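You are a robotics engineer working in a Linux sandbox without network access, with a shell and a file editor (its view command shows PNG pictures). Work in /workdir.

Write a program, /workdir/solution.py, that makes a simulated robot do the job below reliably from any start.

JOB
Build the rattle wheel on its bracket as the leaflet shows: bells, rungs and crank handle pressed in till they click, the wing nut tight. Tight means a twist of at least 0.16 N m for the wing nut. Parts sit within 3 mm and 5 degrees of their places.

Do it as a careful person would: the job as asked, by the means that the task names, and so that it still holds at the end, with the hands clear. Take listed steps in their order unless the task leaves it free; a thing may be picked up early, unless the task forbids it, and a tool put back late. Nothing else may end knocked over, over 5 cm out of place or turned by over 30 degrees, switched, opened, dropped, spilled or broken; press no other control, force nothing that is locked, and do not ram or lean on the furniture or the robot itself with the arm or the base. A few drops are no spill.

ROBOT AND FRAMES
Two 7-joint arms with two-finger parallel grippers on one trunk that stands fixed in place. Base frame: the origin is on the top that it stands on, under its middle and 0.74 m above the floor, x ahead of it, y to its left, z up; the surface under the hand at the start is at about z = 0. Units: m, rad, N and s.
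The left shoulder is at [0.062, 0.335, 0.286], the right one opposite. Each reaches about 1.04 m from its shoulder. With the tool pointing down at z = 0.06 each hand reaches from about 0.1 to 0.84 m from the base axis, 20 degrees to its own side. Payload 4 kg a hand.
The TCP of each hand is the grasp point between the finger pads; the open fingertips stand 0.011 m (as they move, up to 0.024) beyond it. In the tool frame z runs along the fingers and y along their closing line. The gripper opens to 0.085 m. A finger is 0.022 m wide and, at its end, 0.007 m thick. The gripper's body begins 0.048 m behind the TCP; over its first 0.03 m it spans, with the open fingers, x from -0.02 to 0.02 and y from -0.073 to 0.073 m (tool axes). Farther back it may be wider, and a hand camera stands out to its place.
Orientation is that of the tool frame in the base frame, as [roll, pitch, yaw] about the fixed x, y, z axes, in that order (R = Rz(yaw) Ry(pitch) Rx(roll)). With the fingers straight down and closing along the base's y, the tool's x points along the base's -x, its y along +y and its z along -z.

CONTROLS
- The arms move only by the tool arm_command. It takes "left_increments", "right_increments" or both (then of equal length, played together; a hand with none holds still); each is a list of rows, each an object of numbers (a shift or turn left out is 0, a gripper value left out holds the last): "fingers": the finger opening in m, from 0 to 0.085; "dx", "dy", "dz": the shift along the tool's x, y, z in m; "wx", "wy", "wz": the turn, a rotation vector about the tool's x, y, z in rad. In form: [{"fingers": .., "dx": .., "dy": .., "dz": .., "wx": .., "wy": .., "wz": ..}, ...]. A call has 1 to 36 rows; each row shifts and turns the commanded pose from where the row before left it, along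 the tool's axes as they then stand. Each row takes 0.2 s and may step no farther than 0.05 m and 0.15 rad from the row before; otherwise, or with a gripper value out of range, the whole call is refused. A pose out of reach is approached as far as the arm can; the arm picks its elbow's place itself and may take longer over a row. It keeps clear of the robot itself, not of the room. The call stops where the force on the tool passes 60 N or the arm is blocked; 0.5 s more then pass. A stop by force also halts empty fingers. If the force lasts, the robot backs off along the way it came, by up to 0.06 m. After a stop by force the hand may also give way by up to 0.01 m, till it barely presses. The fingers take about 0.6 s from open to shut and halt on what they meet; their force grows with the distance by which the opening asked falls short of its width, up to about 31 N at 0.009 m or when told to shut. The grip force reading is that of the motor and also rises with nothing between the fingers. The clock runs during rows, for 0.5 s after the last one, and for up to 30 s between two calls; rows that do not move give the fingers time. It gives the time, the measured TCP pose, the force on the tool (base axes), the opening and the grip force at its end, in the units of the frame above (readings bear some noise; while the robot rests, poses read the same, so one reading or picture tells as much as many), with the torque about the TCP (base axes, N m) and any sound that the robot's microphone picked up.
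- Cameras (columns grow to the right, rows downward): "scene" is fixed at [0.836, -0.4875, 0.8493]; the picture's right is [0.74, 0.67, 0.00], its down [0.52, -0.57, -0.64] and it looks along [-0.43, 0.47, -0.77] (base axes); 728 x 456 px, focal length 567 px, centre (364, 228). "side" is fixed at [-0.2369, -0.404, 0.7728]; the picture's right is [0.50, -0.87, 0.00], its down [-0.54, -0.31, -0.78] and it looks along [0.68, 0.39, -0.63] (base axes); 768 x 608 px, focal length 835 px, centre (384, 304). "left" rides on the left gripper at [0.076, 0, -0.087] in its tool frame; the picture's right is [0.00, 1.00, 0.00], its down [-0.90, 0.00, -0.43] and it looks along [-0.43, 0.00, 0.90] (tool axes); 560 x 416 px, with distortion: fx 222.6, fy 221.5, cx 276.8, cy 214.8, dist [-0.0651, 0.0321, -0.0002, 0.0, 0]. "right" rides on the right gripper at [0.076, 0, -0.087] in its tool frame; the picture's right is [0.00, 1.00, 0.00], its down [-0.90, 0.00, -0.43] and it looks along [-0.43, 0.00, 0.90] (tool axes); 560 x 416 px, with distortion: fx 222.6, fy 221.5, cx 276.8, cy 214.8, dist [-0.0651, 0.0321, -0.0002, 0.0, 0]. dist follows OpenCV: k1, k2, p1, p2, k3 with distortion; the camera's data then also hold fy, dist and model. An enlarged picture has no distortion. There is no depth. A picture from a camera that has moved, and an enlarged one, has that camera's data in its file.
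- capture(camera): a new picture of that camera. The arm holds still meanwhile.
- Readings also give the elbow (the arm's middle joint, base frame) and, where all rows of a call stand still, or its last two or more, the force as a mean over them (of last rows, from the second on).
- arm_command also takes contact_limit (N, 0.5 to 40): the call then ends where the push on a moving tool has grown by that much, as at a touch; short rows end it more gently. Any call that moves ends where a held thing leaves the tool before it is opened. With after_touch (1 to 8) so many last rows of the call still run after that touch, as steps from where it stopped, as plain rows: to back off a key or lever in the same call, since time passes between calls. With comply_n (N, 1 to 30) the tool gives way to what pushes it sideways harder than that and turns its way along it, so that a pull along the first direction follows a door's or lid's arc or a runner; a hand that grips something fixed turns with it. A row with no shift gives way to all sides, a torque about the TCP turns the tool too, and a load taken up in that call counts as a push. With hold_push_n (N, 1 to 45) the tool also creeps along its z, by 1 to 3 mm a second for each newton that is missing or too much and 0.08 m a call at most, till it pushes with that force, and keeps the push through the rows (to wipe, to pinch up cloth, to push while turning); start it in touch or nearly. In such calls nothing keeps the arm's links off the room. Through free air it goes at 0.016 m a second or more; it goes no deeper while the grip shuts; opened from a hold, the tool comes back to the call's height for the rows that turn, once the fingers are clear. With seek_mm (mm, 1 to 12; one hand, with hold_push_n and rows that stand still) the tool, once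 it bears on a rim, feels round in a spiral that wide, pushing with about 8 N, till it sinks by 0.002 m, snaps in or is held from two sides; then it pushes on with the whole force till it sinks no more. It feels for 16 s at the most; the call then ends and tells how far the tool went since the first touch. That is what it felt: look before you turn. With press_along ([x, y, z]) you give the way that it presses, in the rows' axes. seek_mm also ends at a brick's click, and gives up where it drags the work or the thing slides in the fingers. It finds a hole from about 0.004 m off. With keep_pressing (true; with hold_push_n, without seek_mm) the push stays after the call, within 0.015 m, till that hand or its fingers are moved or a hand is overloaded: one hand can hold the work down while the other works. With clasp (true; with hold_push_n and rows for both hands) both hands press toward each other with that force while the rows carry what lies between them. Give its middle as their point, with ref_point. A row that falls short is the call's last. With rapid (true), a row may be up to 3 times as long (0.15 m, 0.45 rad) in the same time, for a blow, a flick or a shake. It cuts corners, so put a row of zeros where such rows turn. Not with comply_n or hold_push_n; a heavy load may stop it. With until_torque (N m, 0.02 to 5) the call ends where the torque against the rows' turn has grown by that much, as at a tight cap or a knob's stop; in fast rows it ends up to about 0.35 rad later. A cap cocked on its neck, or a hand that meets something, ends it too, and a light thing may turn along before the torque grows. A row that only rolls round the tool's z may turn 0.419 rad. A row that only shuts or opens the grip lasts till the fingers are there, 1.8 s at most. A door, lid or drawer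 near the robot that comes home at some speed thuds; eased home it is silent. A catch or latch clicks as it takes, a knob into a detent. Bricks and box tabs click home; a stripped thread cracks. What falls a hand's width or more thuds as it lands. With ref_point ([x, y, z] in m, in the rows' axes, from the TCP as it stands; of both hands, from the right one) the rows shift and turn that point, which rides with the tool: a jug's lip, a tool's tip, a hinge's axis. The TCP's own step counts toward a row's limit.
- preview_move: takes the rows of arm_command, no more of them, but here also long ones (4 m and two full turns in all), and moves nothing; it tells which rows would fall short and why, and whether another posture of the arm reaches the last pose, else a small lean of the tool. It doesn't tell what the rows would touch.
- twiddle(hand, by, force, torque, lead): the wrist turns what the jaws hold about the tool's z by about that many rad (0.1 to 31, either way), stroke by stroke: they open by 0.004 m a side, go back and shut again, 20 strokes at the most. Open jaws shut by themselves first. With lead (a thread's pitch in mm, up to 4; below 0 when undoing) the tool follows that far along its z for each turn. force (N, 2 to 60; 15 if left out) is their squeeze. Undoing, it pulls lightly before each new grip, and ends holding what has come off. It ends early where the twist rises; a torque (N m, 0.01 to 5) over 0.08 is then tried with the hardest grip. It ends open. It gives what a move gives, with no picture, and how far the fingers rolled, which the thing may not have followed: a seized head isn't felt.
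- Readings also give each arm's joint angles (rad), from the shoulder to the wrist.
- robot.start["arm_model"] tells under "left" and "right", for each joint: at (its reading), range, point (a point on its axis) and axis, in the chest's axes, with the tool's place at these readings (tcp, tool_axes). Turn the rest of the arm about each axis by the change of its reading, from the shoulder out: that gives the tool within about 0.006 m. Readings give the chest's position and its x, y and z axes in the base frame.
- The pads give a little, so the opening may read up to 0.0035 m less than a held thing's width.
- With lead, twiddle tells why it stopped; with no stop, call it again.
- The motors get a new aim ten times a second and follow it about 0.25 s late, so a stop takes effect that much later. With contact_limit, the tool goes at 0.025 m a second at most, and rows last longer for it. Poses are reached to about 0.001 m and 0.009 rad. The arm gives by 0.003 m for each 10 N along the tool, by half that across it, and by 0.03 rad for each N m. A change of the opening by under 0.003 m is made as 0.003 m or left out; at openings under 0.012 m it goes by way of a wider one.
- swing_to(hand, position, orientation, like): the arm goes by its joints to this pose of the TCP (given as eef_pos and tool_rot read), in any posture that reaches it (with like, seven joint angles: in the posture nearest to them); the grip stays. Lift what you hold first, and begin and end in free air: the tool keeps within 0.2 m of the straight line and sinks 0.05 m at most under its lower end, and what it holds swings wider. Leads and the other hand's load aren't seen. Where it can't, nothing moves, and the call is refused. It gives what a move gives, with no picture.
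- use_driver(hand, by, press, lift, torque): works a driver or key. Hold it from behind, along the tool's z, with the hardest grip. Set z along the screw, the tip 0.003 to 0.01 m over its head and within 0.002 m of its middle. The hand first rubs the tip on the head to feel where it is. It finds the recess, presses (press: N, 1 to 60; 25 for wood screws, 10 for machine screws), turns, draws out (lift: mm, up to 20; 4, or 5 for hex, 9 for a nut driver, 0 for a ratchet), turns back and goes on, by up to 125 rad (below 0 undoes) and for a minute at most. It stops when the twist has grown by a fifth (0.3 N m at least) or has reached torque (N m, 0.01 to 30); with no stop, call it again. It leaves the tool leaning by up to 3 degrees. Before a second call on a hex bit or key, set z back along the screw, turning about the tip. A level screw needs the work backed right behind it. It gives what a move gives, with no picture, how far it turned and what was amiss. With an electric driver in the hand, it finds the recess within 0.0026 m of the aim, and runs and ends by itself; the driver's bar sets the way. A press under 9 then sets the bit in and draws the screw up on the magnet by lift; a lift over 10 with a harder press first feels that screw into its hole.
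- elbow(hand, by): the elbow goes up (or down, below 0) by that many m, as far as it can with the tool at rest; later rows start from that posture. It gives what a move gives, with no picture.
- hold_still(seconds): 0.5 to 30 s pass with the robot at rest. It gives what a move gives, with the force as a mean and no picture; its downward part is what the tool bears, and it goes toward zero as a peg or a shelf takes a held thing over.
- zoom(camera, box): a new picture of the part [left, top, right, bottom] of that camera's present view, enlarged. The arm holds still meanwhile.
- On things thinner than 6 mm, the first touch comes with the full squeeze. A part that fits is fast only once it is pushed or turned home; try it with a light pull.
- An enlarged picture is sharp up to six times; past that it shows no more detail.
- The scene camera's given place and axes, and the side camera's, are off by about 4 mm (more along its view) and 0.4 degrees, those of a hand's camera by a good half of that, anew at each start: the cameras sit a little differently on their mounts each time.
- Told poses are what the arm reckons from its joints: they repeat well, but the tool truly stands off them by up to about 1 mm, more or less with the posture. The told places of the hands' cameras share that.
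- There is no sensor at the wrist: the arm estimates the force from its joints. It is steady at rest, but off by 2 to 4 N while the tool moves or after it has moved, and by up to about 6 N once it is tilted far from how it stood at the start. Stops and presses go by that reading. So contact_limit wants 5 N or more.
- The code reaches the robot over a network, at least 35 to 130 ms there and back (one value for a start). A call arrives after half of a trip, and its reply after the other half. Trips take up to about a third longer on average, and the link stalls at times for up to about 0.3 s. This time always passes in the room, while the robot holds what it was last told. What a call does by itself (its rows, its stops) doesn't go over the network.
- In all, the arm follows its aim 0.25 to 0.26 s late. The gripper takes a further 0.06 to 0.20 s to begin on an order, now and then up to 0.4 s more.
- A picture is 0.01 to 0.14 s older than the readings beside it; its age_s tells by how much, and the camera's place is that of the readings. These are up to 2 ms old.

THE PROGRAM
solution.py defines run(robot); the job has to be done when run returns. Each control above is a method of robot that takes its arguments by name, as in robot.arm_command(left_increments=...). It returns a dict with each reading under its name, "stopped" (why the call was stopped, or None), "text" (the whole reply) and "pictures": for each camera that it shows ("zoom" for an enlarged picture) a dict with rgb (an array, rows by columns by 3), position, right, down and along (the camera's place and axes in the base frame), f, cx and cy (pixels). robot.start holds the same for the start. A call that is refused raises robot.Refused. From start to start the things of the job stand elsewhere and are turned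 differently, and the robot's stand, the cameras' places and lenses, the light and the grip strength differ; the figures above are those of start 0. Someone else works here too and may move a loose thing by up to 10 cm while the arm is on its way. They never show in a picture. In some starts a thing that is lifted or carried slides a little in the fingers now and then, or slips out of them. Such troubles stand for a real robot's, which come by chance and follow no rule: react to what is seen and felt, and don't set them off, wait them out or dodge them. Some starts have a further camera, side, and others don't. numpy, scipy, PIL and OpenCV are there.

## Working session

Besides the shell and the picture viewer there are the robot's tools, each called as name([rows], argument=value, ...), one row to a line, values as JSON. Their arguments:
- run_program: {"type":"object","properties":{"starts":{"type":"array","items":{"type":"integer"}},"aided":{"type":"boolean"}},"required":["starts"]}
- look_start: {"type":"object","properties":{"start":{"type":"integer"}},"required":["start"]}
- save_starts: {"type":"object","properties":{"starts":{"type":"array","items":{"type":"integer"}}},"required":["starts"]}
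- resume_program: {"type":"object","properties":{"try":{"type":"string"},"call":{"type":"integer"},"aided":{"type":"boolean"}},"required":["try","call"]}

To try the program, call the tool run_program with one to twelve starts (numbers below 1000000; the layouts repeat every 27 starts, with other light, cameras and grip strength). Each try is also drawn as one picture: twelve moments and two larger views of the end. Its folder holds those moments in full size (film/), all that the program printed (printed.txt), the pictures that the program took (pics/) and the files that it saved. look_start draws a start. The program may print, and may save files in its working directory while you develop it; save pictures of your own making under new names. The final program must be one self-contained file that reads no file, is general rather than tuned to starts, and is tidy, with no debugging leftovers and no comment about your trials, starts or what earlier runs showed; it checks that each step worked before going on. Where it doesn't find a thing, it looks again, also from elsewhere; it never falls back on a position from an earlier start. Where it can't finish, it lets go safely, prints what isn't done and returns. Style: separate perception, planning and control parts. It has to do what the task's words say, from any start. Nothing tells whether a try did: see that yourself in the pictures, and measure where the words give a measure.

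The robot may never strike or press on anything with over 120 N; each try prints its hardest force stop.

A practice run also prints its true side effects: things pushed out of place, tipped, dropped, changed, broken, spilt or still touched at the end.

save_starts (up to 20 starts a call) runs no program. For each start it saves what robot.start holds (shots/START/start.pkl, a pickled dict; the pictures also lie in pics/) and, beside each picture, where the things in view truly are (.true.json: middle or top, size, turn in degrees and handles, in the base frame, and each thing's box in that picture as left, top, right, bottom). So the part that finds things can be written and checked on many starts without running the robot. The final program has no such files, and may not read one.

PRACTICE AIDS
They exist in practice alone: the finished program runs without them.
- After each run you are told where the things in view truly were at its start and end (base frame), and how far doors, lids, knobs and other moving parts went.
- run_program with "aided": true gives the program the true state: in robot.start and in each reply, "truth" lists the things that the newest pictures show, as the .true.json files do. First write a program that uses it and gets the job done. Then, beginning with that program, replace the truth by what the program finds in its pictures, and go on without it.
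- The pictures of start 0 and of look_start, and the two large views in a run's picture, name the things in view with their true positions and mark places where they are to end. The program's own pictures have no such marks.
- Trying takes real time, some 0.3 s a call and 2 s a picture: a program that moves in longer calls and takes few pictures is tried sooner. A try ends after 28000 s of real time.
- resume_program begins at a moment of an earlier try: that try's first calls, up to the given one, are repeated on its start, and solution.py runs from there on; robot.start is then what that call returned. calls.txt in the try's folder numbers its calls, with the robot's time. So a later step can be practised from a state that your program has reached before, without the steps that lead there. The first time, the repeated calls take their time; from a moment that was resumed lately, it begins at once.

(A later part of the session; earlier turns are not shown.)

```bash
cd /workdir; cat src/70_observer.py src/40_world.py
```

```text
# ======================================================================================
# Looking about: the arms take their cameras where something has to be found or measured
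# ======================================================================================

THREAD_START = 128.5  # the height at which the wing nut takes the thread
LEVELS = (0, 10, 16, 20, 42, 98)  # the heights of the flat tops that a part may come to lie on
SURE = 0.55  # the support from which a fix is believed
STANDING = (20, 20, 0.3, 0, 0, 0.3)
UNKNOWN_SPIN = np.arange(-30, 30, 3) * DEG

Overview = namedtuple('Overview', 'views poses')  # poses: of all things at that time


class Observer:
    """Keeps the world up to date. The first of the arms is the working one."""

    def __init__(self, robot):
        self.robot, self.world, self.sounds = robot, World(), []
        self.arms = [Arm(robot, side, self.sounds) for side in ('right', 'left')]
        self.cameras = [name for name in ('scene', 'side') if name in robot.start['pictures']]
        self.surveys = 0
        self.overviews = {}  # the last wide pictures, by what took them
        self.latest_overview = None

    @property
    def arm(self):
        return self.arms[0]

    @property
    def axle(self):
        return self.world.one(AXLE).pose

    def on_axle(self, height, yaw=0.0):
        return upright(*apply(self.axle, (0, 0, height)), yaw)

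    # ---- getting about

    def travel(self, goal, gap=None):
        """Takes the working hand to a pose, over everything; an arm that has run into a stop is straightened first."""
        arm = self.arm
        if arm.askew and not arm.held:
            self.straighten(arm)
        try:
            self.go(arm, goal, gap)
        except FellShort:
            self.straighten(arm)
            self.go(arm, goal, gap)

    def go(self, arm, goal, gap=None):
        arm.follow(plan_way(self.world, arm, goal, arm.gap if gap is None else gap, arm.held), goal, gap)

    def straighten(self, arm):
        """Brings the arm back to its usual posture, high over everything."""
        if arm.flipped:
            arm.rise_to(PARKING_HEIGHT)
        try:
            if not arm.flipped or arm.pose[2, 3] < PARKING_HEIGHT - 50:
                self.go(arm, parking(arm))
        except FellShort:
            for unwind in (0, 0.4, 0.4):
                arm.roll(-unwind * arm.joints[6], 0.3)
                arm.rise_to(PARKING_HEIGHT)
            if arm.pose[2, 3] < PARKING_HEIGHT - 100:
                raise
        arm.swing(shift(50) @ parking(arm))

    def park(self, arm):
        try:
            self.go(arm, parking(arm))
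        except FellShort:
            self.straighten(arm)

    def take_arm(self, arm):
        """Makes an arm the working one."""
        if arm is not self.arm:
            self.park(self.arm)
            self.arms.reverse()
        if not arm.calibrated:
            self.calibrate()

    def stand_off(self, pose, height, back, rolls=None):
        """Goes to where the camera has a good view of the spot at a height over a pose."""
        tool = plan_stance(self.world, self.arm, pose, Grip(self.arm.gap, height), self.arm.gap, None, back, rolls)
        if tool is None:
            raise Setback('no place in reach to look from')
        self.travel(tool)

    # ---- the large things

    def fixed_views(self):
        return [View(self.robot.capture(camera=camera)['pictures'][camera]) for camera in self.cameras]

    def look_around(self):
        """New pictures of the table: with the arms out of the way, and by each hand from high up."""
        for arm in self.arms:
            arm.rise_to(PARKING_HEIGHT - 60)
            self.park(arm)
        views = self.fixed_views()
        for arm in self.arms:
            self.go(arm, lookout(arm, self.surveys - 1), 85)
            views.append(arm.look_wide())
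            self.park(arm)
        return views

    def survey(self):
        """Finds the large things, picks the arm that is nearer to them, and measures them with its camera."""
        views = self.look_around() if self.surveys else [View(self.robot.start['pictures'][c]) for c in self.cameras]
        self.surveys += 1
        self.world = World()
        missing = self.world.lay_out(views, 0.55 - 0.1 * self.surveys)
        if missing:
            raise Setback(f'the {missing.name} did not show clearly')
        self.arms.sort(key=self.awkwardness)
        self.park(self.arms[1])
        self.stand_back()
        self.calibrate()

    def awkwardness(self, arm):
        ranges = [np.linalg.norm(self.world.one(shape).pose[:2, 3] - arm.shoulder[:2])
                  for shape in (AXLE, AXLE, AXLE, HOLDER, HOLDER, HUB, COVER)]
        return sum(max(0, each - 560) + 3 * max(0, 300 - each) for each in ranges)

    def calibrate(self):
        """Learns how the camera sits on the hand from views of the holder, then measures the axle with it."""
        arm, world = self.arm, self.world
        holder_thing, sightings = world.one(HOLDER), []
        shape, obstacles = world.assembly(holder_thing), world.obstacles()
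        sense = np.sign(roll_of(arm, arm.pose)) or 1
        for roll, tilt, back in ((130, 0, 130), (60, -18, 120), (0, 30, 120), (0, 0, 100), (-60, 22, 130),
                                 (-130, 0, 110)):
            middle = apply(holder_thing.pose, (0, 0, 30))
            inward = unit((arm.shoulder - middle) * (1, 1, 0))
            stance = pointing(bearing(-inward) + sense * roll * DEG, tilt * DEG) @ shift(-15, 0, -back)
            tools = [shift(*middle + inward * nearer) @ stance for nearer in (0, 30, 60, 90)]
            tool = next((tool for tool in tools if pose_cost(arm, [tool], 85, obstacles) < 1.5), None)
            if tool is None:
                continue
            with contextlib.suppress(FellShort):
                self.travel(tool, 85)
            view, screens = arm.look(middle, 260), world.screens(holder_thing)
            fix = locate(view, shape, holder_thing.pose, 25, SMALL_TURNS, UPRIGHT, screens)
            if fix.support > SURE:
                holder_thing.put(upright(*fix.pose[:2, 3], 0, yaw_of(fix.pose)))
                sightings.append((arm.pose, view.camera, fit([view], shape, fix.pose, ANY_WAY, screens, widths=(5, 3))))
        if len(sightings) < 3:
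            raise Setback('the holder did not show well enough to calibrate the camera')
        arm.mount, pose = calibrate_mount(sightings)
        arm.calibrated = True
        holder_thing.put(upright(*pose[:3, 3], yaw_of(pose)))
        self.measure_bracket()
        self.measure_axle()

    def fixture_screens(self):
        return sum((thing.shape.solids.moved(thing.pose) for thing in self.world.apart_from(None)
                    if thing.shape not in (BRACKET, AXLE)), Solids())

    def measure_bracket(self):
        world = self.world
        bracket_thing, level = world.one(BRACKET), world.one(HOLDER).pose[2, 3]
        if world.one(HUB).mounted:
            return
        self.stand_off(self.axle, AXLE_TOP, 45)
        view = self.arm.look(apply(self.axle, (0, 0, 50)), 250)
        guesses = [upright(*self.axle[:2, 3], level, yaw_of(bracket_thing.pose) + flip) for flip in (0, np.pi)]
        fix = max((locate(view, BRACKET, guess, 25, SMALL_TURNS, STANDING, self.fixture_screens())
                   for guess in guesses), key=lambda each: each.support)
        if fix.support < SURE:
            raise Setback('the bracket was not where it seemed to be')
        bracket_thing.put(fix.pose)
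        world.one(AXLE).put(fix.pose)

    def measure_axle(self):
        """Finds the axle's tip from two sides."""
        arm, views = self.arm, []
        side = np.sign(roll_of(arm, arm.pose)) or 1
        for sense in (side, -side):
            self.stand_off(self.axle, AXLE_TOP, 22, np.array([90, 75, 60, 45, 30]) * DEG * sense)
            views.append(arm.look(apply(self.axle, (0, 0, AXLE_TOP - 12)), 45))
        fix = fit(views, AXLE, self.axle, (5, 5, 0.4, 0, 0, 0), self.fixture_screens(), widths=(16, 9, 5, 3))
        if fix.support > CLUTTER:
            self.world.one(AXLE).put(fix.pose)

    def overlook(self):
        """Pictures the whole work place, the hand always in the same pose, and follows what has been moved."""
        arm, world = self.arm, self.world
        if arm.overview is None:
            arm.overview = plan_overview(world, arm)
        if arm.overview is None:
            raise Setback('no place in reach to overlook the work from')
        self.travel(arm.overview, 85)
        views = [arm.look_wide()]
        for thing in map(world.one, (HOLDER, HUB, COVER)):
            if thing.mounted or thing.astray or lean_of(thing.pose) > DEG or thing.pose[2, 3] > 4:
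                continue
            shape, screens = world.assembly(thing), world.screens(thing)
            if not stands_at(views[0], shape, thing.pose, screens):
                views[1:] = views[1:] or self.fixed_views()
                thing.put(follow_on_table(views, shape, thing.pose, screens))
        if world.one(HUB).mounted:
            self.see_wheel(world.one(COVER if world.one(COVER).mounted else HUB), from_afar=True)
        self.overviews[arm.side] = Overview(views[:1], [thing.pose for thing in world.things])
        self.latest_overview = views[0]

    def stand_back(self):
        """Pictures the whole table with the fixed cameras, the arm always in the same posture."""
        self.straighten(self.arm)
        self.overviews['fixed'] = Overview(self.fixed_views(), [thing.pose for thing in self.world.things])

    # ---- the wheel

    def see_wheel(self, disc_thing, from_afar=False):
        """Measures the wheel by one of its discs, from where the hand is; says whether it showed.

        Only from afar does enough of it show to tell a turn by whole holes.
        """
        world, hub = self.world, self.world.one(HUB)
        view = self.arm.look(apply(disc_thing.pose, (0, 0, 15)), 135)
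        shape, screens = world.assembly(disc_thing), world.screens(disc_thing)
        guess, fix = self.on_axle(SEATS[disc_thing.shape], yaw_of(disc_thing.pose)), NO_FIX
        for turn in np.array(sorted(range(-175, 181, 5) if from_afar else range(-30, 31, 5), key=abs)) * DEG:
            if fix.support < 0.8:
                other = fit([view], shape, guess @ about('z', turn), (1, 1, 2, 0, 0, 0.3), screens)
                fix = other if other.support > fix.support + (0.02 if abs(turn) < 0.55 else 0.05) else fix
        if fix.support < SURE or abs(fix.pose[2, 3] - guess[2, 3]) > 4:
            return False
        pose = fix.pose
        if from_afar:
            pose = turn_to_riders(view, disc_thing.shape, world.riders(disc_thing), pose, screens)
        hub.put(pose @ inverse(disc_thing.pose) @ hub.pose)
        return True

    def watch_wheel(self, disc_thing):
        if not self.see_wheel(disc_thing):
            raise Setback(f'the {disc_thing.shape.name} does not show in its place')

    def watch_nut(self):
        """Measures the nut's height on the axle and the way its wings point; says whether it showed.

        A nut that shows a little aside tells where the axle's tip truly is.
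        """
        part, yaws = self.world.one(NUT), np.arange(0, 180, 15) * DEG
        view, screens = self.arm.look(apply(part.pose, (0, 0, 10)), 60), self.world.screens(part)
        fix = max((fit([view], NUT, self.on_axle(height, yaw), (0.4, 0.4, 3, 0, 0, 0.3), screens, widths=(12, 7, 4, 3))
                   for height in np.linspace(SEATS[NUT], THREAD_START, 3) for yaw in yaws),
                  key=lambda each: each.support)
        if fix.support < SURE:
            aside = locate(view, NUT, part.pose, 5, yaws, STANDING, screens)
            if aside.support > max(SURE, fix.support + 0.1):
                fix = aside
                self.world.one(AXLE).put(shift(*(fix.pose - self.axle)[:2, 3]) @ self.axle)
        if fix.support > CLUTTER:
            part.put(fix.pose)
        return fix.support > CLUTTER

    # ---- loose parts

    def spot(self, part):
        """Looks at a loose part from where the hand is, and says whether it is about where it should be."""
        shape, standing = part.shape, lean_of(part.pose) < DEG
        if shape in PEGS and standing:
            return self.spot_disc(part)
        size = max(30 + 0.6 * shape.height, 2.6 * shape.radius) if standing else 1.4 * shape.height + 2 * shape.radius
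        view = self.arm.look(apply(part.pose, (0, 0, shape.height * 0.6)), size)
        yaws = np.arange(-20, 21, 5) * DEG if shape is NUT and standing else (0.0,)
        turns = 0.3 * (shape is NUT) if standing else 0.03
        fix = locate(view, shape, part.pose, 5, yaws, (20, 20, 0, 0, 0, turns), self.world.screens(part))
        if fix.support > CLUTTER:
            if (part.carrier or not standing) and apart(fix.pose, part.pose) < 1.5:
                fix.pose[:3, 3] = (fix.pose[:3, 3] + part.pose[:3, 3]) / 2
            part.put(fix.pose, part.carrier)
        return fix.support > CLUTTER

    def spot_disc(self, part):
        """As spot, for a disc; the hand goes to and fro till the pegs tell how the disc is turned."""
        arm, shape, screens = self.arm, part.shape, self.world.screens(part)
        start = arm.aim
        for aside in (None, (-40, 0, -20), (0, 35, -25), (0, -35, -25)):
            if aside:
                if not np.isfinite(pose_cost(arm, [start @ shift(*aside)], arm.gap, self.world.obstacles())):
                    continue
                self.travel(start @ shift(*aside))
            view = arm.look(apply(part.pose, (0, 0, 15)), 175)
            fix = locate(view, shape, part.pose, 28, UNKNOWN_SPIN, UPRIGHT, screens)
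            if fix.support < 0.7 or not colour_fits(view, shape, fix.pose):
                return False
            pose = turn_to_pegs(view, shape, fix.pose, screens)
            if pose is not None:
                part.put(pose)
                return True
        return False

    def examine(self, shape, point):
        """Looks from several sides for a part that lies anyhow near a point. Returns its fix and the views."""
        views = []
        for tool in plan_views(self.world, self.arm, point):
            with contextlib.suppress(FellShort):
                self.travel(tool, 85)
                views.append(self.arm.look(point, 110 + 2 * max(shape.radius, 20)))
        if len(views) < 2:
            return NO_FIX, views
        fix = find_part(views, shape, point, 50, self.world.screens())
        return fix if fix.count and colour_fits(views[0], shape, fix.pose) else NO_FIX, views

    def places_to_search(self, part):
        """Points to look for a lost part at, the likeliest first; they end in a grid that goes ever wider."""
        world, shape, last_seen = self.world, part.shape, middle_of(part.shape, part.pose)
        before = dict(self.overviews)

        def by_changes(source):
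            if source not in before:
                return []
            return leads(before[source].views, self.overviews[source].views, shape, last_seen, world.screens(),
                         world.moved_since(before[source].poses))

        def over_top(point):
            return first_hit(np.r_[point[:2], 500], np.array([0, 0, -1.0]), world.screens())

        self.overlook()
        side = self.arm.side
        if shape in PEGS:
            views = self.overviews[side].views + self.fixed_views()
            found = find_on_table(views, shape, last_seen[:2], 300, world.screens())
            yield from (middle_of(shape, pose) for score, pose in found[:1] if score > 0.3)
        else:
            yield from (middle_of(shape, pose) for pose in self.seats_taken(shape))
        if part.carrier or rests(shape, part.pose, world.screens()):
            yield last_seen
        yield from by_changes(side)
        yield over_top(last_seen)
        self.stand_back()
        yield from by_changes('fixed')
        for x, y in sorted(itertools.product(range(-3, 4), repeat=2), key=np.linalg.norm)[1:29]:
            yield over_top(last_seen + (90 * x, 90 * y, 0))

    def seats_taken(self, shape):
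        """The free places for such a part on the wheel or the axle where one seems to be."""
        world = self.world
        if shape in SOCKETS:
            seats = [world.one(SOCKETS[shape][0]).pose @ socket for socket in world.free_sockets(shape)]
        else:
            seats = [self.on_axle(THREAD_START if shape is NUT else SEATS[shape])]
        view = self.arm.look(apply(self.axle, (0, 0, 70)), 170)
        return [seat for seat in seats if fit([view], shape, seat, (1, 1, 2, 0, 0, 0), world.screens()).support > 0.7]

    def search(self, part):
        """Finds a part that is astray. The longer the search, the less clear a sight of it is asked for."""
        shape, best, visited = part.shape, (NO_FIX, []), []
        clear = 0.6 if shape is NUT else 0.66  # the shiny nut never shows all its edges

        def merit(fix):
            in_vain = sum(np.linalg.norm(middle_of(shape, fix.pose) - point) < 6 for point in part.finds)
            return min(evidence(fix), 1.5) if in_vain == 2 and evidence(fix) < 6 else evidence(fix)

        for point in self.places_to_search(part):
            if any(np.linalg.norm(point - other) < 30 for other in visited):
                continue
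            visited.append(point)
            fix, views = self.examine(shape, point)
            if fix.support > 0.5 and np.linalg.norm(middle_of(shape, fix.pose) - point) > 30:
                fix, views = self.examine(shape, middle_of(shape, fix.pose))
            best = max(best, (fix, views), key=lambda each: merit(each[0]))
            if merit(best[0]) > 3 - 0.03 * len(visited) and best[0].support > max(SURE, clear - 0.008 * len(visited)):
                break
        fix, views = best
        if fix.support < SURE:
            raise Impasse(f'the {shape.name} is lost')
        part.finds.append(middle_of(shape, fix.pose))
        pose = come_to_rest(views, shape, fix.pose, self.world.screens(), LEVELS)
        part.settled = shape not in PEGS and np.linalg.norm(middle_of(shape, pose) - middle_of(shape, part.pose)) < 4
        part.put(pose)
        part.astray = False


class Thing:
    """Something whose place is known; it moves with its carrier, if it has one."""

    def __init__(self, shape, pose, carrier=None):
        self.shape, self.mounted = shape, False
        self.astray = False  # it has to be looked for; its pose is where it was last known to be
        self.settled = False  # the last search found it where it was thought to be
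        self.failed = []  # tool poses at which taking it went wrong
        self.finds = []  # where searches have found it since it was last held
        self.put(pose, carrier)

    def put(self, pose, carrier=None):
        self.carrier, self.local = carrier, inverse(carrier.pose) @ pose if carrier else pose

    @property
    def pose(self):
        return self.carrier.pose @ self.local if self.carrier else self.local

    def rides_on(self, other):
        return self is other or isinstance(self.carrier, Thing) and self.carrier.rides_on(other)


class World:
    """What is known of the things on the table."""

    def __init__(self):
        self.things = []

    def add(self, shape, pose, carrier=None):
        self.things.append(Thing(shape, pose, carrier))
        return self.things[-1]

    def lay_out(self, views, least_score):
        """Adds the things as they stand before the work begins. Returns the first that is not found, if any."""
        middle, reach = (520, 0), 850
        for shape in (FULL_HOLDER, BRACKET, HUB, COVER, LEAFLET):
            found = find_on_table(views, shape, middle, reach, self.screens())
            if not found or found[0][0] < least_score:
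                return shape
            pose = found[0][1]
            if shape is FULL_HOLDER:
                holder_thing = self.add(HOLDER, pose)
                for part, seat in HOLDER_SEATS:
                    self.add(part, pose @ seat, holder_thing)
                middle, reach = pose[:2, 3], 400
            else:
                self.add(shape, pose)
            if shape is BRACKET:
                self.add(AXLE, pose)
                middle, reach = pose[:2, 3], 500
        return None

    def all(self, shape):
        return [thing for thing in self.things if thing.shape is shape]

    def one(self, shape):
        return self.all(shape)[0]

    def free_sockets(self, shape):
        """The places on a disc that still wait for a part of this shape, in the disc's frame."""
        disc_shape, seat, _ = SOCKETS[shape]
        places = [on_circle(RUNG_CIRCLE, angle) for angle in HOLE_ANGLES] if shape is RUNG else PEGS[disc_shape][1]
        taken = [thing.local for thing in self.all(shape) if thing.mounted]
        return [place @ shift(z=seat) for place in places if all(apart(place, other) > 5 for other in taken)]

    def moved_since(self, poses):
        """The room that things took up, and take up now, which have moved since they had these poses."""
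        moved = Solids()
        for thing, old in zip(self.things, poses):
            if np.abs(apply(old, (40, 0, 0)) - apply(thing.pose, (40, 0, 0))).max() > 2:
                moved = sum(map(thing.shape.hull.moved, [old] if thing.astray else [old, thing.pose]), moved)
        return moved

    def apart_from(self, subject):
        return [thing for thing in self.things if not (thing.astray or subject and thing.rides_on(subject))]

    def screens(self, subject=None):
        """What may hide the subject."""
        return sum((thing.shape.solids.moved(thing.pose) for thing in self.apart_from(subject)), Solids())

    def obstacles(self, subject=None):
        return sum((thing.shape.hull.moved(thing.pose) for thing in self.apart_from(subject)), Solids())

    def riders(self, subject):
        """What a thing carries, as (shape, pose in its frame)."""
        return [(thing.shape, inverse(subject.pose) @ thing.pose) for thing in self.apart_from(None)
                if thing is not subject and thing.rides_on(subject)]

    def assembly(self, subject):
        """One shape for a thing and all that it carries."""
        return subject.shape.joined(self.riders(subject))
```

```bash
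cd /workdir; cat src/90_job.py
```

```text
# ======================================================================================
# The job
# ======================================================================================

RUNG_TOP = 98.0
ABOVE_AXLE, ABOVE_RUNGS = AXLE_TOP + 12, RUNG_TOP + 14
FREE_TURNS = 5 * TURN  # how far the nut can be run down briskly before its seat is near
TIGHT = 0.42  # N m, read at rest; leaves room for the reading's error
TRIES = 5


def hop_pattern(spacing):
    """The offsets of a honeycomb around a spot, the nearest first."""
    offsets = [spacing * np.array([a + b / 2, b * np.sqrt(0.75), 0]) for a in range(-3, 4) for b in range(-3, 4)]
    return sorted(offsets, key=lambda offset: (round(np.linalg.norm(offset), 2), bearing(offset) % np.pi))[:31]


class Job(Handler):
    """The steps of the leaflet. Each checks its result, and can be begun again after a setback."""

    def __init__(self, robot):
        super().__init__(robot)
        self.part = None  # the part that the present step is about
        self.missed_axle = False  # the last try to put a part on the axle came to nothing
        self.run_down = 0.0  # how far the wing nut has been turned on its thread
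        self.steps = ([('finding the things', self.survey),
                       ('spacer on the axle', self.mount_spacer), ('hub disc on the axle', self.mount_hub)]
                      + [(f'bell {n} pressed in', self.mount_bell) for n in (1, 2)]
                      + [(f'rung {n} pressed in', self.mount_rung) for n in range(1, 7)]
                      + [('cover disc on the rungs', self.mount_cover), ('wheel turned as shown', self.set_wheel),
                         ('washer on the axle', self.mount_washer), ('wing nut tight', self.mount_nut),
                         ('crank handle pressed in', self.mount_crank), ('wheel left as shown', self.set_wheel)])

    def work(self):
        while self.steps:
            name, step = self.steps[0]
            for _ in range(TRIES):
                try:
                    step()
                    if self.arm.heard('pop'):
                        self.press_again()
                    break
                except (Setback, self.robot.Refused) as setback:
                    print(f'{name}: {setback}')
                    self.recover(setback)
            else:
                raise Impasse(f'{name}: it failed {TRIES} times')
            self.sounds.clear()
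            self.part = None
            self.steps.pop(0)

    def recover(self, setback):
        """Leaves the hand empty and clear of the work."""
        arm = self.arm
        if arm.held and not isinstance(setback, Slipped):
            try:
                arm.nudge((0, 0, 15), (0, 0, 25), step=10)
                return self.put_aside()
            except (Setback, self.robot.Refused):
                pass
        if arm.held:
            part, arm.held = arm.held, None
            part.put(part.pose)
            part.astray = True
        try:
            arm.set_gap(arm.gap + 6 * (arm.gap > 3))
            arm.nudge((0, 0, 15), (0, 0, 30), step=10, contact_limit=20)
        except (Setback, self.robot.Refused):
            pass

    def finish(self):
        """Lets go of whatever is held, and takes the hand away."""
        if self.steps:
            self.recover(None)
        self.park(self.arm)

    def choose(self, shape):
        """The part for the present step: the one that was begun with, else the nearest that is left."""
        if self.part is None:
            loose = [thing for thing in self.world.all(shape) if not thing.mounted]
            self.part = min(loose, key=lambda thing: apart(thing.pose, self.axle))
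        if self.part.astray:
            self.search(self.part)
        return self.part

    # ---- putting parts on the axle

    def height_on_axle(self):
        return self.arm.held.pose[2, 3] - self.axle[2, 3]

    def lower(self, height):
        """Lowers the held part to a height on the axle, and says whether it touched before."""
        return self.arm.nudge((0, 0, height - self.height_on_axle()), step=5, contact_limit=8)

    def scrub(self):
        """Rubs the held part to and fro over the rim that it bears on, till it sinks; says whether it did."""
        arm, level = self.arm, self.arm.pose[2, 3]
        arm.nudge((0, 0, -4.5))
        for index in range(12):
            reach = 4 + index // 4 / 2
            stroke = on_circle(reach, (index // 2 * 67.5 + index % 2 * 90) * DEG)[:3, 3]
            arm.nudge(stroke, -2 * stroke, stroke, step=0.6 * reach)
            if arm.pose[2, 3] < level - 2.2:
                return True
        arm.nudge((0, 0, 7))
        return False

    def over_axle(self, goal):
        """Brings the held part's bore over the axle's tip."""
        above = self.on_axle(AXLE_TOP + 7, yaw_of(goal))
        self.carry(above)
        self.check_hold()
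        self.align(above)

    def slide_down(self, height):
        """Lowers the held part along the axle to within 4 mm of a height, working it past what it catches on."""
        for _ in range(6):
            if not self.lower(height) or self.height_on_axle() < height + 4:
                return
            self.check_hold()
            if self.height_on_axle() > height + 4 and not self.scrub():
                break
        raise Setback(f'the {self.arm.held.shape.name} stuck on its way down the axle')

    def thread_on(self, shape, release):
        """Puts a part on the axle and lets it go at a height, unless it has fallen into its place."""
        part = self.choose(shape)
        if np.linalg.norm(part.pose[:3, 3] - self.on_axle(SEATS[shape])[:3, 3]) > 3.5:
            if self.missed_axle:
                self.measure_axle()
            goal = self.fetch(part, lambda: [self.on_axle(max(release, SEATS[shape]))], True, ABOVE_AXLE)
            self.over_axle(goal)
            self.missed_axle = True
            self.slide_down(release)
            self.let_go(part.pose)
        part.put(self.on_axle(SEATS[shape], yaw_of(part.pose)))
        self.confirm_on_axle(part)
        self.missed_axle = False

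    def confirm_on_axle(self, part):
        """Checks in a picture that a part lies at its height on the axle."""
        shape, seat = part.shape, self.on_axle(SEATS[part.shape])
        self.stand_off(self.axle, AXLE_TOP, 15)
        if shape in PEGS:
            height = part.pose[2, 3] if self.see_wheel(part) else np.inf
        else:
            view = self.arm.look(apply(seat, (0, 0, shape.height)), 50)
            fix = fit([view], shape, seat, (0.4, 0.4, 3, 0, 0, 0), self.world.screens(part), widths=(14, 8, 4, 3))
            height = fix.pose[2, 3] if fix.support > CLUTTER else np.inf
        if abs(height - seat[2, 3]) > 2.5:
            part.put(part.pose)
            part.astray = True
            raise Setback(f'the {shape.name} does not lie in its place')
        part.mounted = True

    def mount_spacer(self):
        self.thread_on(SPACER, 64)

    def mount_hub(self):
        self.thread_on(HUB, SEATS[HUB] - 2)

    def mount_washer(self):
        self.thread_on(WASHER, SEATS[WASHER] + 0.5)

    def mount_cover(self):
        """The cover goes over the rungs with its peg in line with the bells."""
        part, hub = self.choose(COVER), self.world.one(HUB)

        def goals():
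            return [hub.pose @ upright(0, 0, SEATS[COVER] - SEATS[HUB], yaw) for yaw in (0, np.pi)]

        if lean_of(part.pose) > DEG or apart(part.pose, self.axle) < 10:
            self.rescue(part)
            self.search(part)
        self.overlook()
        plan = plan_transfer(self.world, [self.arm], part, goals(), False, ABOVE_AXLE)
        if plan is None or plan.cost > 3.2:
            freer = plan_transfer(self.world, [self.arm], part, goals()[:1], True, ABOVE_AXLE)
            if freer and (plan is None or freer.cost + 1 < plan.cost):
                self.spin_wheel(hub, yaw_of(freer.goal), np.pi, 15 * DEG)
        self.stand_off(self.axle, AXLE_TOP, 15)
        self.watch_wheel(hub)
        goal = self.fetch(part, goals, False, ABOVE_AXLE)
        self.over_axle(goal)
        self.slide_down(RUNG_TOP + 5)
        arm, fix = self.arm, self.look_in_hand((1, 1, 3, 0, 0, 0.2))
        if fix.support > SURE:
            part.put(part.pose @ about('z', yaw_of(inverse(part.local) @ fix.pose)), arm)
        for offset in np.array([0, 2.5, -2.5, 5, -5, 7.5, -7.5]) * DEG:
            arm.swivel(self.axle[:3, 3], wrap(yaw_of(goal) + offset - yaw_of(part.pose)))
            self.lower(SEATS[COVER] - 2)
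            if self.height_on_axle() < RUNG_TOP - 3:
                break
            arm.nudge((0, 0, 3))
        else:
            raise Setback('the cover disc did not go over the rungs')
        if self.height_on_axle() > SEATS[COVER] + 1.5:
            arm.press(16, 10)
        self.confirm_on_axle(self.let_go(goal, hub))

    # ---- turning the wheel

    def spin_wheel(self, disc_thing, yaw, period, tolerance):
        """Turns the wheel by a disc's boss, or by the crank once that is on, till the disc has the yaw."""
        arm, hub, crank = self.arm, self.world.one(HUB), self.world.one(CRANK)
        handle = crank if crank.mounted else disc_thing
        grip = Grip(GRIPS[handle.shape].width, handle.shape.height - 13)
        for _ in range(6):
            angle = wrap(yaw - yaw_of(disc_thing.pose), period)
            if abs(angle) < tolerance:
                return
            tool, angle = plan_stroke(self.world, arm, handle, grip, angle)
            if tool is None:
                raise Setback('no way to reach the wheel to turn it')
            self.travel(shift(z=15) @ tool, grip.width + ROOM_TO_CLOSE)
            arm.settle(tool)
            arm.set_gap(0)
            hub.put(arm.swivel(disc_thing.pose[:3, 3], angle) @ hub.pose)
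            arm.set_gap(grip.width + ROOM_TO_CLOSE)
            arm.glide(arm.line(shift(z=25) @ arm.aim, 13))
            self.watch_wheel(disc_thing)
        raise Setback('the wheel did not turn as it should')

    def set_wheel(self):
        cover = self.world.one(COVER)
        self.overlook()
        self.stand_off(self.axle, AXLE_TOP + 12, 15)
        self.watch_wheel(cover)
        self.spin_wheel(cover, yaw_of(self.world.one(BRACKET).pose) + CRANK_FROM_EYE, TURN, 2 * DEG)

    # ---- pressing parts in

    def present(self, disc_thing, part, sockets):
        """Turns a free socket toward the arm, if none is handy as the wheel stands."""
        hub = self.world.one(HUB)

        def cost_after(angle):
            before = hub.pose
            hub.put(before @ about('z', angle))
            goals = [disc_thing.pose @ each for each in sockets]
            plan = plan_transfer(self.world, [self.arm], part, goals, True, ABOVE_RUNGS)
            hub.put(before)
            return plan.cost if plan else np.inf

        as_it_stands = cost_after(0.0)
        if as_it_stands > 3.2:
            near = bearing(self.arm.shoulder - self.axle[:3, 3]) - yaw_of(disc_thing.pose)
            angle = min((wrap(near - bearing(each[:3, 3])) for each in sockets), key=abs)
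            if cost_after(angle) + 1 < as_it_stands:
                self.spin_wheel(disc_thing, yaw_of(disc_thing.pose) + angle, TURN, 15 * DEG)

    def hop(self):
        """Taps the held part down around the spot where it bears, till it sinks; says whether it did."""
        arm, last = self.arm, np.zeros(3)
        for offset in hop_pattern(1.7 if arm.held.shape is RUNG else 1.2)[1:]:
            level = arm.pose[2, 3]
            arm.nudge((0, 0, level + 2 - arm.aim[2, 3]), offset - last, (0, 0, 0), (0, 0, -6))
            last = offset
            if arm.pose[2, 3] < level - 2 or arm.heard(*CLICKS):
                return True
        arm.nudge((0, 0, 7), -last)
        return False

    def set_in(self, part, disc_thing, sockets):
        """Takes a part and sets it in one of a disc's sockets, as far as the grip can push it."""
        depth = SOCKETS[part.shape][2]
        if disc_thing.shape is HUB:
            self.present(disc_thing, part, sockets)
        goal = self.fetch(part, lambda: [disc_thing.pose @ socket for socket in sockets], True, ABOVE_RUNGS)
        arm, socket = self.arm, inverse(disc_thing.pose) @ goal

        def over_socket(height):
            return shift(z=height) @ disc_thing.pose @ socket

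        def sunk():
            return arm.heard(*CLICKS) or part.pose[2, 3] < over_socket(depth - 3)[2, 3]

        for _ in range(3):
            self.carry(over_socket(depth + 10))
            self.check_hold()
            self.watch_wheel(disc_thing)
            if apart(part.pose, over_socket(0)) < 4:
                break
        self.align(over_socket(depth + 3))
        self.sounds.clear()
        for may_hop in (True, True, False):
            arm.nudge((0, 0, over_socket(-2)[2, 3] - part.pose[2, 3]), step=4, contact_limit=8)
            if not sunk():
                self.check_hold()
            if sunk():
                break
            if not (may_hop and self.hop()):
                raise Setback(f'the {part.shape.name} missed its place')
        arm.press(16, 3)
        self.let_go(over_socket(0), disc_thing)
        arm.glide(arm.line(shift(z=part.shape.height - GRIPS[part.shape].floor + 8) @ arm.aim, 10))

    def pressing_stance(self, part):
        """The tool pose to press on a part from. A leaning finger jams it, so the hub is turned first if that helps."""
        def plan():
            return plan_stance(self.world, self.arm, part.pose, Grip(0, part.shape.height), 0, part)

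        tool, most = plan(), (15 if part.shape is BELL else 25) * DEG
        if part.carrier.shape is HUB and (tool is None or np.pi - lean_of(tool) > most):
            near = bearing(self.arm.shoulder - self.axle[:3, 3])
            self.spin_wheel(part.carrier, near - bearing(part.local[:3, 3]), TURN, 20 * DEG)
            tool = plan()
        if tool is None:
            raise Setback(f'no way to reach the top of the {part.shape.name}')
        return tool

    def thumb_press(self, part):
        """Presses on a part's top with the shut fingers; says whether it clicked."""
        arm = self.arm
        for _ in range(3):
            tool = self.pressing_stance(part)
            self.travel(shift(z=10) @ tool, 0)
            before = part.pose
            self.watch_wheel(part.carrier)
            if apart(before, part.pose) < 4:
                break
        arm.settle(shift(*part.pose[:3, 3] - before[:3, 3] + (0, 0, 6)) @ tool)
        arm.nudge((0, 0, -10), step=4, contact_limit=8)
        arm.press(52, 6)
        arm.glide(arm.line(shift(z=12) @ arm.aim, 8))
        return arm.heard(*CLICKS)

    def press_in(self, shape):
        part, disc_thing = self.choose(shape), self.world.one(SOCKETS[shape][0])
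        sockets = self.world.free_sockets(shape)
        misses = [np.linalg.norm((disc_thing.pose @ socket - part.pose)[:3, 3]) for socket in sockets]
        if min(misses) < 3.5 and lean_of(part.pose) < DEG:
            part.put(disc_thing.pose @ sockets[np.argmin(misses)], disc_thing)
        else:
            self.set_in(part, disc_thing, sockets)
        if not (self.arm.heard(*CLICKS) or self.thumb_press(part)):
            part.astray = True
            raise Setback(f'the {shape.name} did not click')
        part.mounted = True

    def press_again(self):
        """Something has popped out of its seat: presses on the parts in reach till one clicks."""
        covered = self.world.one(COVER).mounted
        self.sounds.clear()
        for part in self.world.things:
            if part.mounted and part.shape in ((CRANK,) if covered else (RUNG, BELL)) and self.thumb_press(part):
                return

    def mount_bell(self):
        self.press_in(BELL)

    def mount_rung(self):
        self.press_in(RUNG)

    def mount_crank(self):
        self.press_in(CRANK)

    # ---- the wing nut

    def mount_nut(self):
        part = self.choose(NUT)
        if not part.mounted:
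            self.start_nut(part)
        self.tighten_nut(part)

    def start_nut(self, part):
        """Sets the nut on the axle's tip and turns it, till a light pull shows that it has taken the thread."""
        goal = self.fetch(part, lambda: [self.on_axle(THREAD_START)], True, ABOVE_AXLE)
        self.over_axle(goal)
        arm, above = self.arm, self.on_axle(AXLE_TOP + 4, yaw_of(goal))
        for offset in hop_pattern(1.1)[:13]:
            if offset.any():
                self.align(shift(*offset) @ above)
            self.lower(THREAD_START - 4)
            arm.nudge((0, 0, -2.5), (0, 0, 0))
            arm.swivel(self.axle[:3, 3], FIRST_TURN)
            level = arm.pose[2, 3]
            arm.nudge((0, 0, level + 6 - arm.aim[2, 3]), (0, 0, 0), step=3)
            if arm.pose[2, 3] < level + 2.5:
                arm.nudge((0, 0, -6), step=3)
                arm.held, part.mounted, self.run_down = None, True, 0.0
                part.put(self.on_axle(THREAD_START, yaw_of(part.pose)))
                return arm.set_gap(FORK_OPEN)
        raise Setback('the wing nut did not take the thread')

    def tighten_nut(self, part):
        """Runs the nut down by half turns, with the fingers as a fork on its wings, till the twist rises."""
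        arm, planned_for = self.arm, self.axle
        middle = plan_fork(self.world, arm, part, self.on_axle(SEATS[NUT]))
        if middle is None:
            raise Impasse('no way to reach the wing nut to turn it')
        self.travel(shift(z=20) @ middle, FORK_OPEN)
        if not self.watch_nut():
            part.mounted, part.astray = False, True
            raise Setback('the wing nut does not show on the axle')
        middle = shift(*(self.axle - planned_for)[:2, 3]) @ middle
        arm.settle(middle)
        wings = heading_of(middle) - yaw_of(part.pose)
        for _ in range(20):
            wings = wrap(wings + 35 * DEG, np.pi) - 35 * DEG
            arm.run(arm.line(middle @ about('z', self.rolled(middle)), 5), FORK_OPEN)
            arm.roll(wings - self.rolled(middle), 0.4)
            arm.set_gap(FORK_GAP)
            if self.run_down < FREE_TURNS:
                halted = arm.roll(FORK_SWING - wings, 0.3, until_torque=1.0)
            else:
                halted = arm.roll(FORK_SWING - wings, 0.07, until_torque=0.35)
            tight = halted and self.nip_up()
            self.run_down += max(0.0, self.rolled(middle) - FORK_PLAY - wings)
            wings = max(wings, self.rolled(middle) - FORK_PLAY)
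            if tight:
                break
        arm.roll(-10 * DEG, 0.1, until_torque=1.0)
        arm.set_gap(FORK_OPEN)
        arm.glide(arm.line(shift(z=20) @ arm.aim, 10))
        shown = self.watch_nut()
        if not (shown and tight and (self.run_down > FREE_TURNS or part.pose[2, 3] < SEATS[NUT] + 2.6)):
            raise Setback('the wing nut is not tight on its seat')

    def rolled(self, middle):
        return yaw_of(inverse(middle) @ self.arm.aim)

    def nip_up(self):
        """Turns on in small steps till the twist, or the fingers that it forces apart, show that the nut is tight."""
        arm = self.arm
        for _ in range(8):
            arm.rest()
            if arm.torque[2] > TIGHT or arm.gap > FORK_GAP + 2.5:
                return True
            arm.roll(4 * DEG, 0.1, until_torque=1.0)
        return False


def run(robot):
    job = Job(robot)
    try:
        job.work()
    except Impasse as impasse:
        print(f'Stopped: {impasse}. Not done: {", ".join(name for name, _ in job.steps)}.')
    try:
        job.finish()
    except (Setback, robot.Refused) as setback:
        print(f'The hand could not be taken away: {setback}')
```

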